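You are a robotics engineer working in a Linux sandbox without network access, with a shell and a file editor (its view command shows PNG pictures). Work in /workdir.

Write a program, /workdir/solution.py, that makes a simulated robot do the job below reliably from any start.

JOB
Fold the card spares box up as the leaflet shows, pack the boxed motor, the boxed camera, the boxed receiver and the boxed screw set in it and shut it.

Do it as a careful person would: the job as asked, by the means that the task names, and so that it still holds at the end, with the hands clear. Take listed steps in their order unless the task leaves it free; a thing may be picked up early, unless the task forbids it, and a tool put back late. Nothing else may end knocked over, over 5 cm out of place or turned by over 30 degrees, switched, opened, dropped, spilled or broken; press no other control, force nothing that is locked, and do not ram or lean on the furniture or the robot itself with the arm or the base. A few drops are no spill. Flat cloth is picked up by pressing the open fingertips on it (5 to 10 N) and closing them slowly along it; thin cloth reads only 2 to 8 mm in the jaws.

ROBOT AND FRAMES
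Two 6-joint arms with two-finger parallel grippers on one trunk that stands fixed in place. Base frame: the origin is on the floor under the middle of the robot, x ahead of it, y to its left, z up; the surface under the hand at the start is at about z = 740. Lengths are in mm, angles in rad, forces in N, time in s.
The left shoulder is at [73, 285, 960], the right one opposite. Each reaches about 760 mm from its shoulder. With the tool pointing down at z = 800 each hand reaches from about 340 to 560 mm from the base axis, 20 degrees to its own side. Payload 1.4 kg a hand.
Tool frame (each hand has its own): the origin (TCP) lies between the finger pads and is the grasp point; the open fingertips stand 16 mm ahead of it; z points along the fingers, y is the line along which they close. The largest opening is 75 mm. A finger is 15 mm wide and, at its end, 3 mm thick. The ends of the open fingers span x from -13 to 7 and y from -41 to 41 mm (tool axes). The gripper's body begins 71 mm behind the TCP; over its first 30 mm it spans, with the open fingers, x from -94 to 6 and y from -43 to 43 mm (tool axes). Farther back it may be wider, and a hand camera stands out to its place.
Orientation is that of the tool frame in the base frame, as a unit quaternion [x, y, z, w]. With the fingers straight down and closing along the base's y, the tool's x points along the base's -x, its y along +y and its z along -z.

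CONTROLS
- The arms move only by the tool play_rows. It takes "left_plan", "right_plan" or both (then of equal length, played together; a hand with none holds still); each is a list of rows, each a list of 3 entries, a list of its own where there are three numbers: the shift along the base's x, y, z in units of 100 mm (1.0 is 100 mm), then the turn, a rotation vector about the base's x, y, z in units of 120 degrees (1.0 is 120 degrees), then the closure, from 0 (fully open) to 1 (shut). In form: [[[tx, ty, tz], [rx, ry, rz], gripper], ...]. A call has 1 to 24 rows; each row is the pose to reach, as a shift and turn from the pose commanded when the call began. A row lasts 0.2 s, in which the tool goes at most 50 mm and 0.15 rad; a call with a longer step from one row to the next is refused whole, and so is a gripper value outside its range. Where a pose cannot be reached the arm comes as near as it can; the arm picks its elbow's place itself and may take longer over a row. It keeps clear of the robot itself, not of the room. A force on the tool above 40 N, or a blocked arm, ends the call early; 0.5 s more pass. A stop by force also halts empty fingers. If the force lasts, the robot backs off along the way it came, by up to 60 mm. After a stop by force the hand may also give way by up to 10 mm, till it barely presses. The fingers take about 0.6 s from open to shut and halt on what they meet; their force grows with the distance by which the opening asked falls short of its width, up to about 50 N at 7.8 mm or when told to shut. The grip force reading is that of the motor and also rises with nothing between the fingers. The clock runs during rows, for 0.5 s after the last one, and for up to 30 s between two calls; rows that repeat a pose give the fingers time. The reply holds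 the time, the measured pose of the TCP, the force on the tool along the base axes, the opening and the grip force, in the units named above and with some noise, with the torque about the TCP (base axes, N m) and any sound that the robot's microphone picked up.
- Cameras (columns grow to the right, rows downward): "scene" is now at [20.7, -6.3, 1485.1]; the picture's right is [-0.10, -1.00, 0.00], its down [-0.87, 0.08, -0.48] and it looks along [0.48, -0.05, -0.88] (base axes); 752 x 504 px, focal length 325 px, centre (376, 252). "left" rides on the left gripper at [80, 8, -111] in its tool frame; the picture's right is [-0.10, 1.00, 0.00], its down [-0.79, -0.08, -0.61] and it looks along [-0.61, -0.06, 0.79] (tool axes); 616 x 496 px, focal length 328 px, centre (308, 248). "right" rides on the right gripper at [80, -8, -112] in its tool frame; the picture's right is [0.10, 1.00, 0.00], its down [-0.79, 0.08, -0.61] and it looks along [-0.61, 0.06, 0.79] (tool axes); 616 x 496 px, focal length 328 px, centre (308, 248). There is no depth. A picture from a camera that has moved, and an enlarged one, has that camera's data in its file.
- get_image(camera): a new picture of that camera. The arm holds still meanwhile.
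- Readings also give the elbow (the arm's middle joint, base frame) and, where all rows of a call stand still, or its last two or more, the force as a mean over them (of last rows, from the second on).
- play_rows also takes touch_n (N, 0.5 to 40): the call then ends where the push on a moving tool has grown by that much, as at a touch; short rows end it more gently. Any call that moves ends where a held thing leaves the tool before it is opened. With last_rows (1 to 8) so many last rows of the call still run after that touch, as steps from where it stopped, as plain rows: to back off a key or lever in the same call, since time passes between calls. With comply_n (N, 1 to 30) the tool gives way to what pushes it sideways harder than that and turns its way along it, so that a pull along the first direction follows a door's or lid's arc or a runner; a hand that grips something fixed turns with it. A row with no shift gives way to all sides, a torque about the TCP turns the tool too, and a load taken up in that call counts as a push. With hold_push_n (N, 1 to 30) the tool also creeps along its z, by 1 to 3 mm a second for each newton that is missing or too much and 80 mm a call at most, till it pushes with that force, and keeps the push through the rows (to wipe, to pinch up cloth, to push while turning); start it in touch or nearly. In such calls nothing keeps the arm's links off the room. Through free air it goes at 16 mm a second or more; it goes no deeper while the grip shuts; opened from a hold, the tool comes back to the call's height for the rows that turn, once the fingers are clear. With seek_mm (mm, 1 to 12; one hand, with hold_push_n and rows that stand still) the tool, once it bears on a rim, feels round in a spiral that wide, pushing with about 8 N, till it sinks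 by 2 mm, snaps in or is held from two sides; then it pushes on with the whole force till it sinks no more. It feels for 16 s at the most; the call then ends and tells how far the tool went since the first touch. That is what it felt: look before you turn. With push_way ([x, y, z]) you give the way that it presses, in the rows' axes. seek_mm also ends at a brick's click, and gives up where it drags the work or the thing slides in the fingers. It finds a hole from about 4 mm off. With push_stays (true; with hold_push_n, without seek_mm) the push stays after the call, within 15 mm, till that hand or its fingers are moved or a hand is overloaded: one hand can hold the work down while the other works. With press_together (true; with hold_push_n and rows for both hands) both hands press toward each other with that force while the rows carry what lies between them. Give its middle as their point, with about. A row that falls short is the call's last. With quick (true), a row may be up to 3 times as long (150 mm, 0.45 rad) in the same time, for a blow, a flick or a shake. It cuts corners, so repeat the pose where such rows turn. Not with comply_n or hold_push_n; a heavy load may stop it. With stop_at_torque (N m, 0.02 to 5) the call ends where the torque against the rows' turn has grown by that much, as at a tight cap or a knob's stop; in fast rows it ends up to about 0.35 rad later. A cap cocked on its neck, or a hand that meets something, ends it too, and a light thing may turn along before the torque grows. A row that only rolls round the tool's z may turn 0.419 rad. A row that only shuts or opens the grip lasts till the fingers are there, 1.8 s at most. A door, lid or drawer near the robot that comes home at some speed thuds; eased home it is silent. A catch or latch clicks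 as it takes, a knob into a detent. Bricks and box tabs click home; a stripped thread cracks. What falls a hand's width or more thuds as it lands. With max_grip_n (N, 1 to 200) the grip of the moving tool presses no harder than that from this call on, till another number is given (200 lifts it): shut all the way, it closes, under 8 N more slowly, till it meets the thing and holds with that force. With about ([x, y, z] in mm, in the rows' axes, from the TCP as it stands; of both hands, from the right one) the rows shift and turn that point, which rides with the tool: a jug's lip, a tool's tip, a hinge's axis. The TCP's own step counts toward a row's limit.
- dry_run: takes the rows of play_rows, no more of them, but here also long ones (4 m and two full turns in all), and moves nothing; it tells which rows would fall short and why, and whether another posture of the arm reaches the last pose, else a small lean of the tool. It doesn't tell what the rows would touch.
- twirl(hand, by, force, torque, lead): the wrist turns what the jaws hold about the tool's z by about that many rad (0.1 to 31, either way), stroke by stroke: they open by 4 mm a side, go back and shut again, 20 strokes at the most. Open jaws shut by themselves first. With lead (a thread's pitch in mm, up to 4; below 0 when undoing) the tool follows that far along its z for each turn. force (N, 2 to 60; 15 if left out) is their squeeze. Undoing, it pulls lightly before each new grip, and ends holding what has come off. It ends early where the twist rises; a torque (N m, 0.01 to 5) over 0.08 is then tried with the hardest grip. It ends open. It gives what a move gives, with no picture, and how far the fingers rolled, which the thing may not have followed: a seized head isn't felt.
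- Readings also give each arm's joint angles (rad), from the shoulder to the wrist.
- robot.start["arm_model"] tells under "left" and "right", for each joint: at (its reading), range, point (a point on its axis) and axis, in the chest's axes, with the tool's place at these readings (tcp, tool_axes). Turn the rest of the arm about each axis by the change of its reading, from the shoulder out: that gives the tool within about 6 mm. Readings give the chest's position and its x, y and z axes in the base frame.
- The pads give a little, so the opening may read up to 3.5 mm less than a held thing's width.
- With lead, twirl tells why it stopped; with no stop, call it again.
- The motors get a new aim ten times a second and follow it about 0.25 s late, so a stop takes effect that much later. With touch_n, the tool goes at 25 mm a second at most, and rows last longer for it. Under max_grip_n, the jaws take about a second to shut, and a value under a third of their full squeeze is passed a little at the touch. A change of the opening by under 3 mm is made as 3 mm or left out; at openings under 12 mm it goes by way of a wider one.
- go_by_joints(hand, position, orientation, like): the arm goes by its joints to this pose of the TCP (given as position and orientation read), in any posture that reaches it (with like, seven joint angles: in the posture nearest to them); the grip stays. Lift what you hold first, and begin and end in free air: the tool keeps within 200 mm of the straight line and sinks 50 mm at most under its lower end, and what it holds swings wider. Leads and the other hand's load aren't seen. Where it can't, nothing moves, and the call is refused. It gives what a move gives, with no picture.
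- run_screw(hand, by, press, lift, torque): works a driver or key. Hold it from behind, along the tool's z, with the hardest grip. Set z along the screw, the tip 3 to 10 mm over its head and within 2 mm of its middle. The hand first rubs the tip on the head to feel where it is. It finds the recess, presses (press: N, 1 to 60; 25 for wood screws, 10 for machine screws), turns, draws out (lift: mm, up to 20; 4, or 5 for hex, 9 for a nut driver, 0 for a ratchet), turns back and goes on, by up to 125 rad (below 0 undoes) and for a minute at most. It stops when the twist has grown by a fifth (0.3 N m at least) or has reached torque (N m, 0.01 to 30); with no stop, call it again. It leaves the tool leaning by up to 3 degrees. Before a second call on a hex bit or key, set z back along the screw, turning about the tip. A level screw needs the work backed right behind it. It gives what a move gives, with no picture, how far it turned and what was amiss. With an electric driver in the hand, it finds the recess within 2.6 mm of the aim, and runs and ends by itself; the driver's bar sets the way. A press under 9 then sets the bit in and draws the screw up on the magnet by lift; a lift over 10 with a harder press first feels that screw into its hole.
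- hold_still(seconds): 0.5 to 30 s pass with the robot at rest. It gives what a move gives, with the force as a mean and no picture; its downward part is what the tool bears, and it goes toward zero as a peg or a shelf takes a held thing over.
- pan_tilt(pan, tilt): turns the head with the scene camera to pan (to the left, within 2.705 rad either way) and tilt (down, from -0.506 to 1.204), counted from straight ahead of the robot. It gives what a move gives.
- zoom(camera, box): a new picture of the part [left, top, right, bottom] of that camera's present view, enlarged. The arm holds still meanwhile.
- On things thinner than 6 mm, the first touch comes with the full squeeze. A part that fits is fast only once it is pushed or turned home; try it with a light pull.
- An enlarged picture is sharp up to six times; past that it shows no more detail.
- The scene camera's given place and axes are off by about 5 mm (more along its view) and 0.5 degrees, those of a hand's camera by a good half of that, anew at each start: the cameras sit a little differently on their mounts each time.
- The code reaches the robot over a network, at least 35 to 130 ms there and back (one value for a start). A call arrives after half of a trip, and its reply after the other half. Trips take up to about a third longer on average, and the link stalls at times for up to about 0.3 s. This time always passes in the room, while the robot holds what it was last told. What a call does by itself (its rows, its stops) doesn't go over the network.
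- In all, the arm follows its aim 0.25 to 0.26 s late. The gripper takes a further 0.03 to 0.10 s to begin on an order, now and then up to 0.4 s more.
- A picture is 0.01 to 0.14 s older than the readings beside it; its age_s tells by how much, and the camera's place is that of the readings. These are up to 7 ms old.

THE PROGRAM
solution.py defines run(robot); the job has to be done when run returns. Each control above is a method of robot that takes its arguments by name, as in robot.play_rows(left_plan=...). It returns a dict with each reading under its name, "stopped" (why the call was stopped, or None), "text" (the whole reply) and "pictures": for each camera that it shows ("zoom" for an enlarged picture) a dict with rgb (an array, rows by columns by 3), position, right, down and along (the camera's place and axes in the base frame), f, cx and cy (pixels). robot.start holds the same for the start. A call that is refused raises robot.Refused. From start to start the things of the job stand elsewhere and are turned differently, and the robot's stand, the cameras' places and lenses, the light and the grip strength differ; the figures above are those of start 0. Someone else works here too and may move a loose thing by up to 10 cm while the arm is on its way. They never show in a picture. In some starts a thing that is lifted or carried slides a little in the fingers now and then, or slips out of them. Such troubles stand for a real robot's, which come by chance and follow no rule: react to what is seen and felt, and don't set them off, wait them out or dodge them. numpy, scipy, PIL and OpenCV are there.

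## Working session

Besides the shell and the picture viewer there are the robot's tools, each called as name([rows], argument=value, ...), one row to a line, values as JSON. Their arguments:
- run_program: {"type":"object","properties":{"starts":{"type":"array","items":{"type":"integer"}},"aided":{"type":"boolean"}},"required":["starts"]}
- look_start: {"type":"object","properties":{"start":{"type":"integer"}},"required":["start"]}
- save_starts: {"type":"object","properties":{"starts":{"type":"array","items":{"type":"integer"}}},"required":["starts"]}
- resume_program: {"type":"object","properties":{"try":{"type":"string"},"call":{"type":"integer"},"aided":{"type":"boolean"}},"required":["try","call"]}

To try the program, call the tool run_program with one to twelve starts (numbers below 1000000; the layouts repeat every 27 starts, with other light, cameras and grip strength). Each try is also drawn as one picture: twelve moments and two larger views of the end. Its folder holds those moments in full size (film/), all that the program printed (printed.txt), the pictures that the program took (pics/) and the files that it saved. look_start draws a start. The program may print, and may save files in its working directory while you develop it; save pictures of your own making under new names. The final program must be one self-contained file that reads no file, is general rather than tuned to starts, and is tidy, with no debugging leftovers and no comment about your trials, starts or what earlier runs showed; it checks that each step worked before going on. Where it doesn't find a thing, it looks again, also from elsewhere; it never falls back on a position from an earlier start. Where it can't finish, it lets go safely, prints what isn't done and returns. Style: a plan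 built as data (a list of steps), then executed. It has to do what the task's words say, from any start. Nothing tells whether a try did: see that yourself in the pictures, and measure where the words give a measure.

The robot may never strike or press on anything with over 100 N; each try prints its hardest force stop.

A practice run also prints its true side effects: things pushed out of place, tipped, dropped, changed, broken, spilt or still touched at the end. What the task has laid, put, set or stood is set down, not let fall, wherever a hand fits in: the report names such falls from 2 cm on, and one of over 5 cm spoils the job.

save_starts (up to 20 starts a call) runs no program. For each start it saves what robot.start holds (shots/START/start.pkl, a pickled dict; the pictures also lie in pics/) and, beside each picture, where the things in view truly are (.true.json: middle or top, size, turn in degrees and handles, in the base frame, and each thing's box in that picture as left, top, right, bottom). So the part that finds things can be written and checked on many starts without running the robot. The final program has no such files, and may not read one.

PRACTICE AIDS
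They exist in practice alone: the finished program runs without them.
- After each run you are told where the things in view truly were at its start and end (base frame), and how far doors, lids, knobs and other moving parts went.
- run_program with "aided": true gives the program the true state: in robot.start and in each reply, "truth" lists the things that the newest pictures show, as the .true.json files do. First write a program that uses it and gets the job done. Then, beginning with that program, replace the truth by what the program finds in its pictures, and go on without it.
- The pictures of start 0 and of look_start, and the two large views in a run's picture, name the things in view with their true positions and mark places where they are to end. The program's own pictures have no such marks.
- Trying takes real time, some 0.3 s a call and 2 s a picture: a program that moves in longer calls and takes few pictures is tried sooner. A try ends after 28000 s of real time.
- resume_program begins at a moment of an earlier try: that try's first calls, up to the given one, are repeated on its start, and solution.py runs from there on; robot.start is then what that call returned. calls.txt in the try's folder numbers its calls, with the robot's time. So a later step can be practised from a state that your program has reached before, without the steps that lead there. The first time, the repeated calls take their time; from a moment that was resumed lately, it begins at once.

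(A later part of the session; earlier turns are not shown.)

```bash
cd /workdir; ls -la . src dev; wc -l src/* dev/*
```

```text
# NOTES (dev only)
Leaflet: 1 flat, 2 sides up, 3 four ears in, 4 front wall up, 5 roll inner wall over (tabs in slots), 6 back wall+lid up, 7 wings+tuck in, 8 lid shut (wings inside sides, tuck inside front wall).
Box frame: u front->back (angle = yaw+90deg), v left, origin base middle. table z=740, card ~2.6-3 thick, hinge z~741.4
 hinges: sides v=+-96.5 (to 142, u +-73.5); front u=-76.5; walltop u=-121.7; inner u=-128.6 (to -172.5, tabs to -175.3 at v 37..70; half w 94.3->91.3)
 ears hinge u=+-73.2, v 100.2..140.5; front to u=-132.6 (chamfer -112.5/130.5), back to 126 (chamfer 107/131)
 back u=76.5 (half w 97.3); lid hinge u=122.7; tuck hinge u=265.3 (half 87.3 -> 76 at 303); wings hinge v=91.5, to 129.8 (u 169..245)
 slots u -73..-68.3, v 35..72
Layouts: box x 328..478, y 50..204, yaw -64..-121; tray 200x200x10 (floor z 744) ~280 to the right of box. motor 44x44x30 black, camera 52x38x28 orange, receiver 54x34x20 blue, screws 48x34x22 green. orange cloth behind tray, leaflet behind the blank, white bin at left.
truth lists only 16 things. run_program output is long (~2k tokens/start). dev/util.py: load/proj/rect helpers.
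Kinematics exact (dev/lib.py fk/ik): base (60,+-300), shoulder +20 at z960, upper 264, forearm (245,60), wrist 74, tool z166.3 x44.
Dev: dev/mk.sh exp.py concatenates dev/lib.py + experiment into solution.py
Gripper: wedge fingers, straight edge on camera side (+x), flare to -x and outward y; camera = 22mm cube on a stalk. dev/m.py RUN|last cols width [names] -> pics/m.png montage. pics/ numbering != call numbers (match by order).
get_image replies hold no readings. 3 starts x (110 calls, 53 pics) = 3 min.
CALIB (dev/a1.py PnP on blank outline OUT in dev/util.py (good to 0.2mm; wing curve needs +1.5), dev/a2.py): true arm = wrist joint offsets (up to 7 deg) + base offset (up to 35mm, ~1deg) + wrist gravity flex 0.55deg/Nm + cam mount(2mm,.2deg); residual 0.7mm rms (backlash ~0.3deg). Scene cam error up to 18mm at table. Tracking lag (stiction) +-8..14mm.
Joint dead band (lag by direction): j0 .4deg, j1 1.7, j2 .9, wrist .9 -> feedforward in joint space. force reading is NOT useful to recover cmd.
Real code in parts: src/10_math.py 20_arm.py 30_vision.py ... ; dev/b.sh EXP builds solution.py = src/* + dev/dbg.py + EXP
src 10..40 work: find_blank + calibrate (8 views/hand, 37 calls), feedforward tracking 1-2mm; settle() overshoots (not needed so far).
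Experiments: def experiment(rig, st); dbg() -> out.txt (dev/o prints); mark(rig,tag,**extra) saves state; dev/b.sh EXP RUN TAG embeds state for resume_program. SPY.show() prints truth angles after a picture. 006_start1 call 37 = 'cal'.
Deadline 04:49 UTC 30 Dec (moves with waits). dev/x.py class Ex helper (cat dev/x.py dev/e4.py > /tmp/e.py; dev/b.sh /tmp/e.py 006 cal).
PHYSICS: flap lifted by friction with UPRIGHT finger (tilt 0 or -10), pressed 10mm beyond edge (~4N); tilt>=8deg outward rides over. Tip on card reads w=3.6, on table 0.7. Hold-down cmd w=-12 gives 8N. Wrist is soft (~0.5N/mm). White tub at left: left forearm hits it at 65deg outward tilt.
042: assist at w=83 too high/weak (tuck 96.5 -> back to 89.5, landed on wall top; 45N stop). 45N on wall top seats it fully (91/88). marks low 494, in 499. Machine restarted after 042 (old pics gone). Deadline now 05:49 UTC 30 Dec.
043: passive shoehorn (R tip inside wall, lean 24) gets tuck(90) in (sticks a while), lid 92, NO click, springs open => no latch; hold must come from tuck spring (set ~55, max ~108) (+friction). Wing rear edges on ears hold B. Don't pre-bend lid crease (B must rise first). Replay of 470 calls takes ~20 min real.
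PLAN C: tuck prefold only 108; close: L hook to total 148, R fingertip on tuck face r24, L moves to rear edge (r17) presses 12N, R pushes tuck to 103 + down (position feedback), R presses home, hold 20 s.
.:
total 112
drwxr-xr-x  8 agent agent  4096 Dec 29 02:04 .
drwxr-xr-x 22 root  root   4096 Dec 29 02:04 ..
drwxr-xr-x  2 agent agent  4096 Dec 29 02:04 dev
drwxr-xr-x  2 agent agent  4096 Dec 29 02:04 pics
drwxr-xr-x 45 agent agent  4096 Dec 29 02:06 runs
drwxr-xr-x 29 agent agent  4096 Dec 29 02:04 shots
-rw-r--r--  1 agent agent 64205 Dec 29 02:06 solution.py
drwxr-xr-x  2 agent agent  4096 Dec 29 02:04 src
drwxr-xr-x  3 agent agent  4096 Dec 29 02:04 start0

dev:
total 220
drwxr-xr-x 2 agent agent   4096 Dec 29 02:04 .
drwxr-xr-x 8 agent agent   4096 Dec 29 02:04 ..
-rw-r--r-- 1 agent agent   3774 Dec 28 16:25 a1.py
-rw-r--r-- 1 agent agent   1610 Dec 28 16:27 a2.py
-rw-r--r-- 1 agent agent   1508 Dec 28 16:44 a3.py
-rw-r--r-- 1 agent agent    820 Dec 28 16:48 a4.py
-rw-r--r-- 1 agent agent    736 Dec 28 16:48 a5.py
-rw-r--r-- 1 agent agent    621 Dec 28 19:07 a6.py
-rwxr-xr-x 1 agent agent    441 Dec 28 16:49 b.sh
-rw-r--r-- 1 agent agent 108538 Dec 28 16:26 cal.pkl
-rw-r--r-- 1 agent agent   3470 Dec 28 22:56 dbg.py
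-rw-r--r-- 1 agent agent    854 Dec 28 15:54 e1.py
-rw-r--r-- 1 agent agent   1666 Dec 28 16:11 e2.py
-rw-r--r-- 1 agent agent    242 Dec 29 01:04 e3.py
-rw-r--r-- 1 agent agent   1261 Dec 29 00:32 e4.py
-rwxr-xr-x 1 agent agent    159 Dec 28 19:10 go
-rw-r--r-- 1 agent agent    910 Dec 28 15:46 kin.py
-rw-r--r-- 1 agent agent   6487 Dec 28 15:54 lib.py
-rwxr-xr-x 1 agent agent   1310 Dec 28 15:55 m.py
-rwxr-xr-x 1 agent agent     59 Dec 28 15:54 mk.sh
-rwxr-xr-x 1 agent agent    131 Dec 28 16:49 o
-rw-r--r-- 1 agent agent   1395 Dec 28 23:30 off.py
-rw-r--r-- 1 agent agent   4490 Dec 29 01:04 plan.py
-rw-r--r-- 1 agent agent   5238 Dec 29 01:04 smoke.py
-rw-r--r-- 1 agent agent   2468 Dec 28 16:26 util.py
-rw-r--r-- 1 agent agent   2539 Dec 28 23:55 x.py

src:
total 76
drwxr-xr-x 2 agent agent  4096 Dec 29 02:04 .
drwxr-xr-x 8 agent agent  4096 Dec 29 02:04 ..
-rw-r--r-- 1 agent agent  1023 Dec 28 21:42 10_math.py
-rw-r--r-- 1 agent agent 11559 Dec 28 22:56 20_arm.py
-rw-r--r-- 1 agent agent  3985 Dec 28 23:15 25_box.py
-rw-r--r-- 1 agent agent  8099 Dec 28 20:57 30_vision.py
-rw-r--r-- 1 agent agent  4162 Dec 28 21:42 40_calib.py
-rw-r--r-- 1 agent agent 16841 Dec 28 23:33 50_fold.py
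-rw-r--r-- 1 agent agent  9554 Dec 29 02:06 55_lid.py
    59 src/10_math.py
   243 src/20_arm.py
    80 src/25_box.py
   158 src/30_vision.py
    94 src/40_calib.py
   348 src/50_fold.py
   209 src/55_lid.py
    53 dev/a1.py
    26 dev/a2.py
    27 dev/a3.py
    16 dev/a4.py
    15 dev/a5.py
    10 dev/a6.py
    12 dev/b.sh
   174 dev/cal.pkl
    55 dev/dbg.py
    14 dev/e1.py
    33 dev/e2.py
     4 dev/e3.py
    16 dev/e4.py
     3 dev/go
    20 dev/kin.py
   117 dev/lib.py
    21 dev/m.py
     2 dev/mk.sh
     2 dev/o
    26 dev/off.py
    59 dev/plan.py
    73 dev/smoke.py
    42 dev/util.py
    34 dev/x.py
  2045 total
```

```bash
cd /workdir; cat src/10_math.py src/20_arm.py src/25_box.py
```

```text
import cv2
import numpy as np
from scipy.ndimage import map_coordinates
from scipy.optimize import least_squares
from scipy.spatial.transform import Rotation

# ---------------------------------------------------------------- geometry

X, Y, Z = np.eye(3)
rad, deg = np.radians, np.degrees
TABLE = 740.0


class Failed(Exception):
    """A step could not be done."""


def vec(*values):
    return np.array(values, float)


def norm(v):
    return float(np.linalg.norm(v))


def unit(v):
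    return np.asarray(v, float) / max(norm(v), 1e-9)


def expm(v):
    return cv2.Rodrigues(np.asarray(v, float))[0]


def logm(R):
    return Rotation.from_matrix(R).as_rotvec()


def rx(a):
    return expm(X * a)


def ry(a):
    return expm(Y * a)


def rz(a):
    return expm(Z * a)


def frame(z, x):
    """Tool orientation with the fingers along z and the camera side toward x."""
    z = unit(z)
    x = unit(np.asarray(x, float) - z * np.dot(x, z))
    return np.column_stack([x, np.cross(z, x), z])


DOWN = frame(-Z, -X)


# ---------------------------------------------------------------- arms

HANDS = ("left", "right")
SIDE = {"left": 1.0, "right": -1.0}
OTHER = {"left": "right", "right": "left"}
JOINT_LOW = vec(-2.583, -1.536, 0.42, -1.536, 0.035, -2.059)
JOINT_HIGH = vec(3.019, 2.059, 3.054, 1.536, 3.107, 2.059)
TOOL_AT_ZERO = np.array([[0.0, 0, 1], [0, 1, 0], [-1, 0, 0]])
WRIST_TO_TCP = vec(44, 0, 166.3)
TCP_TO_TIP = vec(0, 0, 16)
FULL_OPENING = 75.0
JOINT_GIVE = 1e-3 / vec(80, 80, 80, 12, 12, 10)
WRIST_FLEX = vec(0, 0, 0, 0.11, 0.11, 0)
NO_PUSH = np.zeros(3)


def chain(hand, q):
    """TCP position and orientation, and each joint's point and axis."""
    s = -SIDE[hand]
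    base = vec(60, 300 * SIDE[hand], 960)
    R0 = rz(s * q[0])
    R1 = R0 @ ry(q[1])
    R2 = R1 @ ry(q[2] - np.pi / 2)
    R3 = R2 @ ry(q[3])
    R4 = R3 @ rz(-s * (q[4] - np.pi / 2))
    R = R4 @ rx(s * q[5]) @ TOOL_AT_ZERO
    shoulder = base + 20 * R0[:, 0]
    elbow = shoulder + 264 * R1[:, 2]
    forearm = elbow + R2 @ vec(245, 0, 60)
    wrist = forearm + 74 * R3[:, 0]
    points = np.array([base, shoulder, elbow, forearm, wrist, wrist])
    axes = np.array([s * Z, R0[:, 1], R0[:, 1], R0[:, 1], -s * R3[:, 2], s * R4[:, 0]])
    return wrist + R @ WRIST_TO_TCP, R, points, axes


def inverse(hand, p, R):
    """Joint angles for a TCP pose; beyond reach the elbow comes out straight."""
    s = -SIDE[hand]
    w = p - R @ WRIST_TO_TCP - vec(60, 300 * SIDE[hand], 960)
    yaw = np.arctan2(w[1], w[0])
    M = rz(-yaw) @ R @ TOOL_AT_ZERO.T
    pitch, swing = np.arctan2(-M[2, 0], M[0, 0]), np.arcsin(np.clip(M[1, 0], -1, 1))
    M = rz(-swing) @ ry(-pitch) @ M
    out, up = np.hypot(w[0], w[1]) - 20 - 74 * np.cos(pitch), w[2] + 74 * np.sin(pitch)
    a, b, d = 264.0, np.hypot(245, 60), np.hypot(out, up)
    q1 = np.arctan2(out, up) - np.arccos(np.clip((a * a + d * d - b * b) / (2 * a * d), -1, 1))
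    q2 = np.pi - np.arccos(np.clip((a * a + b * b - d * d) / (2 * a * b), -1, 1)) + np.arctan2(60, 245)
    return vec(s * yaw, q1, q2, pitch - q1 - q2 + np.pi / 2, np.pi / 2 - s * swing,
               s * np.arctan2(M[2, 1], M[1, 1]))


def slack(q):
    """How far the nearest joint is from its end, in rad."""
    return float(np.minimum(q - JOINT_LOW, JOINT_HIGH - q).min())


class Arm:
    """One arm: where its fingertips truly are, and how its joints trail their aim.

    error holds joint offsets (6), base turn (3) and shift (3), camera turn (3)
    and shift (3), and the wrist's droop under its own weight.
    """

    ERROR_MEAN = np.r_[np.zeros(18), rad(0.55)]
    ERROR_SPREAD = np.r_[rad([0.2, 0.5, 0.6, 5, 3, 3]), rad([0.7, 0.7, 1.0]), 25, 15, 6,
                         rad([0.3] * 3), 2.5, 2.5, 3, rad(0.15)]

    def __init__(self, hand, start):
        self.hand = hand
        self.base = vec(60, 300 * SIDE[hand], 900)
        self.error = self.ERROR_MEAN.copy()
        self.read(start)
        p, R = chain(hand, self.q)[:2]
        self.aim = (p, R)
        self.goal, self.strained, self.push = self.q.copy(), self.q.copy(), NO_PUSH
        self.opening = float(start[hand + "_width"])
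        self.way, self.astray = np.zeros(6), False
        self.band = rad([0.35, 1.6, 0.85, 0.9, 0.9, 0.9])
        self.bias = np.zeros(6)
        lens = Camera.of(start["pictures"][hand])
        self.mount = (R.T @ (lens.p - p), R.T @ lens.R)

    def read(self, reply):
        q = np.delete(np.array(reply[self.hand + "_joint angles"], float), 2)
        p, _, points, axes = chain(self.hand, q)
        jacobian = np.cross(axes, p - points).T
        miss = np.array(reply[self.hand + "_position"]) - p
        self.q = q + jacobian.T @ np.linalg.solve(jacobian @ jacobian.T + 1e4 * np.eye(3), miss)
        self.width, self.grip = float(reply[self.hand + "_width"]), float(reply[self.hand + "_finger_force"])
        self.force = np.array(reply[self.hand + "_force"], float)

    def offsets(self, q, error):
        _, R, points, axes = chain(self.hand, q)
        hand_mass = points[4] + 59 * R[:, 2]
        link_mass = (points[3] + points[4]) / 2
        droop = np.zeros(6)
        droop[3] = np.cross(hand_mass - points[3] + 0.45 * (link_mass - points[3]), -Z) @ axes[3]
        droop[4] = np.cross(hand_mass - points[4], -Z) @ axes[4]
        return error[:6] + error[18] * 0.00981 * droop

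    def pose(self, q=None, error=None):
        """True pose of the point midway between the fingertips."""
        q = self.q + WRIST_FLEX * (self.q - self.strained) if q is None else q
        error = self.error if error is None else error
        p, R = chain(self.hand, q + self.offsets(q, error))[:2]
        lean = expm(error[6:9])
        return self.base + lean @ (p + R @ TCP_TO_TIP - self.base) + error[9:12], lean @ R

    def joints(self, tip, R):
        """Joint readings at which the fingertips truly have this pose."""
        lean = expm(self.error[6:9]).T
        p = self.base + lean @ (tip - R @ TCP_TO_TIP - self.error[9:12] - self.base)
        q = inverse(self.hand, p, lean @ R)
        return q - self.offsets(q, self.error)

    def lens(self, q=None, error=None):
        """True pose of the hand camera."""
        error = self.error if error is None else error
        tip, R = self.pose(q, error)
        return tip + R @ (self.mount[0] + error[15:18] - TCP_TO_TIP), R @ expm(error[12:15]) @ self.mount[1]

    def lead(self, q, push):
        """The aim that draws the joints to q against their friction, the fingertips pushing with that force."""
        self.goal, self.push = q, push
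        p, R, points, axes = chain(self.hand, q)
        q = q + JOINT_GIVE * (1 + WRIST_FLEX) * (np.cross(axes, p + R @ TCP_TO_TIP - points) @ push)
        self.way = np.clip(self.way + (q - self.strained) / rad(0.12), -1, 1)
        self.strained = q
        aim = np.clip(q + self.way * self.band + self.bias, JOINT_LOW - 0.05 * np.eye(6)[2] + 0.02, JOINT_HIGH - 0.02)
        return chain(self.hand, aim)[:2]

    def halt(self):
        """A call has ended early, so the aim is known only roughly."""
        self.aim, self.way, self.push = chain(self.hand, self.q)[:2], np.zeros(6), NO_PUSH
        self.goal = self.strained = self.q.copy()
        self.astray = True

    def learn(self):
        """After a move through free air, adapt to what each joint fell short by."""
        if self.astray:
            (p, R), (wanted_p, wanted_R) = chain(self.hand, self.q)[:2], chain(self.hand, self.goal)[:2]
            self.aim = (self.aim[0] + p - wanted_p, R @ wanted_R.T @ self.aim[1])
            self.goal, self.strained, self.astray = self.q.copy(), self.q.copy(), False
            return
        short = np.clip(self.goal - self.q, -rad(1), rad(1)) * (np.abs(self.way) > 0.99)
        self.band = np.clip(self.band + 0.2 * short * self.way, rad(0.1), rad(2.5))
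        self.bias += 0.15 * short


class Rig:
    """Both arms and the cameras, in true coordinates."""

    def __init__(self, robot):
        self.robot = robot
        self.arm = {hand: Arm(hand, robot.start) for hand in HANDS}
        self.scene = Camera.of(robot.start["pictures"]["scene"])
        self.heard = []

    def note(self, reply):
        for arm in self.arm.values():
            arm.read(reply)
        return reply

    def send(self, rows, **options):
        """Play rows of (joint angles, opening, push) for one or both hands; False if stopped."""
        aims = {hand: [(*self.arm[hand].lead(q, push), opening, push) for q, opening, push in rows[hand]]
                for hand in rows}
        last = {hand: (*self.arm[hand].aim, self.arm[hand].opening, NO_PUSH) for hand in rows}
        aims = subdivide(last, aims, 49.0, 0.148)
        for first in range(0, len(next(iter(aims.values()))), 24):
            plans = {}
            for hand in rows:
                arm, part = self.arm[hand], aims[hand][first:first + 24]
                plans[hand + "_plan"] = [
                    [((p - arm.aim[0]) / 100).tolist(), (logm(R @ arm.aim[1].T) / rad(120)).tolist(),
                     float(np.clip(1 - opening / FULL_OPENING, 0, 1))] for p, R, opening, _ in part]
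                arm.aim, arm.opening = part[-1][:2], part[-1][2]
            reply = self.note(self.robot.play_rows(**plans, **options))
            if reply["stopped"] or "out of reach" in reply["text"]:
                for hand in HANDS if reply["stopped"] else rows:
                    self.arm[hand].halt()
                return False
        return True

    def goal(self, hand):
        arm = self.arm[hand]
        return (*arm.pose(arm.goal), arm.opening, arm.push)

    def move(self, paths, speed=150.0, rest=0, **options):
        """Lead the fingertips through (point, orientation, opening, push); None keeps the value before."""
        dense = subdivide({hand: self.goal(hand) for hand in paths}, paths, speed * 0.2, min(0.11, speed / 500))
        rows = {hand: [(self.arm[hand].joints(p, R), *more) for p, R, *more in dense[hand]] for hand in paths}
        return self.send({hand: r + r[-1:] * rest for hand, r in rows.items()}, **options)

    def travel(self, goals, speed=200.0):
        """Go straight to poses in free air, turning each wrist the way its joints allow."""
        paths = {}
        for hand, (p, R, opening, *_) in goals.items():
            arm = self.arm[hand]
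            p0, q0, q1 = self.goal(hand)[0], arm.goal, arm.joints(p, R)
            paths[hand] = [(p0 + t * (p - p0), arm.pose(q0 + t * (q1 - q0))[1], opening)
                           for t in (0.2, 0.4, 0.6, 0.8, 0.94, 0.985, 1)]
        done = self.move(paths, speed)
        if done:
            for hand in goals:
                self.arm[hand].learn()
        return done

    def look(self, hand):
        """A picture of a hand camera, with that camera's true pose."""
        picture = self.robot.get_image(camera=hand)["pictures"][hand]
        return Camera.of(picture).placed(*self.arm[hand].lens())

    def overview(self, points):
        """An enlarged picture of the scene camera that holds these points."""
        height, width = self.scene.rgb.shape[:2]
        pixels = self.scene.project(np.asarray(points, float))
        size = vec(width, height)
        half = size * min(0.5, max(np.max(np.ptp(pixels, axis=0) / size) / 2, 1 / 12))
        middle = np.clip((pixels.min(0) + pixels.max(0)) / 2, half, size - half)
        box = [int(round(v)) for v in np.r_[middle - half, middle + half]]
        picture = self.robot.zoom(camera="scene", box=box)["pictures"]["zoom"]
        return Camera.of(picture).placed(self.scene.p, self.scene.R)


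def subdivide(start, paths, shift, turn):
    """Fill in equally long lists of poses so that no step exceeds shift and turn."""
    dense = {hand: [] for hand in paths}
    for poses in zip(*paths.values()):
        end = {hand: tuple(old if new is None else new for new, old in zip((*pose, NO_PUSH), start[hand]))
               for hand, pose in zip(paths, poses)}
        steps = {hand: (end[hand][0] - start[hand][0], logm(end[hand][1] @ start[hand][1].T),
                        end[hand][3] - start[hand][3]) for hand in paths}
        count = max(1, *(int(np.ceil(max(norm(d) / shift, norm(w) / turn, norm(f) / shift)))
                         for d, w, f in steps.values()))
        for hand, (d, w, f) in steps.items():
            p, R, opening, push = start[hand]
            dense[hand] += [(p + t * d, expm(t * w) @ R, opening + t * (end[hand][2] - opening), push + t * f)
                            for t in np.arange(1, count + 1) / count]
        start = end
    return dense




# ---------------------------------------------------------------- the box
# Box coordinates: u from the front wall toward the lid, v to the left, w up from the table.

CARD = 3.0
HINGE_LEVEL = 1.5


def both_halves(half):
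    return half + [(u, -v) for u, v in half[::-1]]


# Panel: (panel that it hangs on, middle of its crease, way out from the crease, outline when flat).
PANELS = {
    "base": (None, (0, 0), (1, 0), both_halves([(76.5, 96.5), (-76.5, 96.5)])),
    "front wall": ("base", (-76.5, 0), (-1, 0), both_halves([(-76.5, 98.3), (-121.7, 98.3)])),
    "wall top": ("front wall", (-121.7, 0), (-1, 0), both_halves([(-121.7, 94.4), (-128.6, 94.4)])),
    "inner wall": ("wall top", (-128.6, 0), (-1, 0), both_halves(
        [(-128.6, 94.1), (-172.4, 91.4), (-172.4, 71), (-175.4, 69.5), (-175.4, 37.5), (-172.4, 36)])),
    "back wall": ("base", (76.5, 0), (1, 0), both_halves([(122.7, 97.2), (76.5, 97.2)])),
    "lid": ("back wall", (122.7, 0), (1, 0), both_halves([(265.3, 93.2), (122.7, 93.2)])),
    "tuck": ("lid", (265.3, 0), (1, 0), both_halves([(303, 76.3), (265.3, 87.6)])),
}
for _hand, _s in SIDE.items():
    for _name, _parent, (_u, _v), (_du, _dv), _outline in [
        ("side", "base", (0, 96.5), (0, 1), [(73.3, 96.5), (73.3, 142.1), (-73.3, 142.1), (-73.3, 96.5)]),
        ("front ear", _hand + " side", (-73.3, 120), (-1, 0),
         [(-73.3, 100.2), (-73.3, 140.3), (-112.5, 140.3), (-132.7, 130.3), (-132.7, 100.2)]),
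        ("back ear", _hand + " side", (73.3, 120), (1, 0),
         [(126.2, 100.2), (126.2, 130.3), (106.5, 140.3), (73.3, 140.3), (73.3, 100.2)]),
        ("wing", "lid", (207, 91.5), (0, 1), [(260, 91.5), (245, 129.8), (169.3, 129.8), (152, 120.8), (139, 111),
                                             (130, 100), (127.5, 91.5)]),
    ]:
        PANELS[_hand + " " + _name] = (_parent, (_u, _s * _v), (_du, _s * _dv),
                                      [(u, _s * v) for u, v in _outline][::int(_s)])


class Box:
    """Where the box lies, and by how many degrees each crease is folded."""

    def __init__(self, middle, heading, folds=None, pitch=0.0):
        self.middle, self.heading, self.pitch = np.array(middle, float), heading, pitch
        self.folds = dict(folds or dict.fromkeys(PANELS, 0.0))
        self.R = rz(heading)

    def folded(self, panel, angle):
        return Box(self.middle, self.heading, {**self.folds, panel: angle}, self.pitch)

    def moved(self, middle, heading):
        return Box(middle, heading, self.folds, self.pitch)

    def pitched(self, angle):
        """The box tipped forward over the foot of its front wall."""
        return Box(self.middle, self.heading, self.folds, angle)

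    def placing(self, panel):
        """Turn and shift that take a panel's flat coordinates to where it is."""
        parent, crease, out, _ = PANELS[panel]
        if parent is None:
            R, foot = self.R @ ry(-rad(self.pitch)), vec(-78, 0, 0)
            return R, vec(*self.middle, TABLE) + self.R @ foot - R @ foot
        R, p = self.placing(parent)
        turn, pivot = expm(np.cross(vec(*out, 0), Z) * rad(self.folds[panel])), vec(*crease, HINGE_LEVEL)
        return R @ turn, p + R @ (pivot - turn @ pivot)

    def at(self, u, v, w, panel="base"):
        R, p = self.placing(panel)
        return p + R @ vec(u, v, w)

    def crease(self, panel):
        """A panel's own frame: its crease's middle, the way out, the crease's axis, and its inner face's normal."""
        R, p = self.placing(panel)
        out = vec(*PANELS[panel][2], 0)
        return p + R @ vec(*PANELS[panel][1], HINGE_LEVEL), R @ out, R @ np.cross(out, Z), R[:, 2]

    def pinch(self, panel, along, radius, skew, side):
        """Pose of fingers that hold a panel by its faces; skew leans the hand along the crease."""
        middle, out, axis, _ = self.crease(panel)
        return middle + along * axis + radius * out, frame(-np.cos(rad(skew)) * out - np.sin(rad(skew)) * axis, side * axis)
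```

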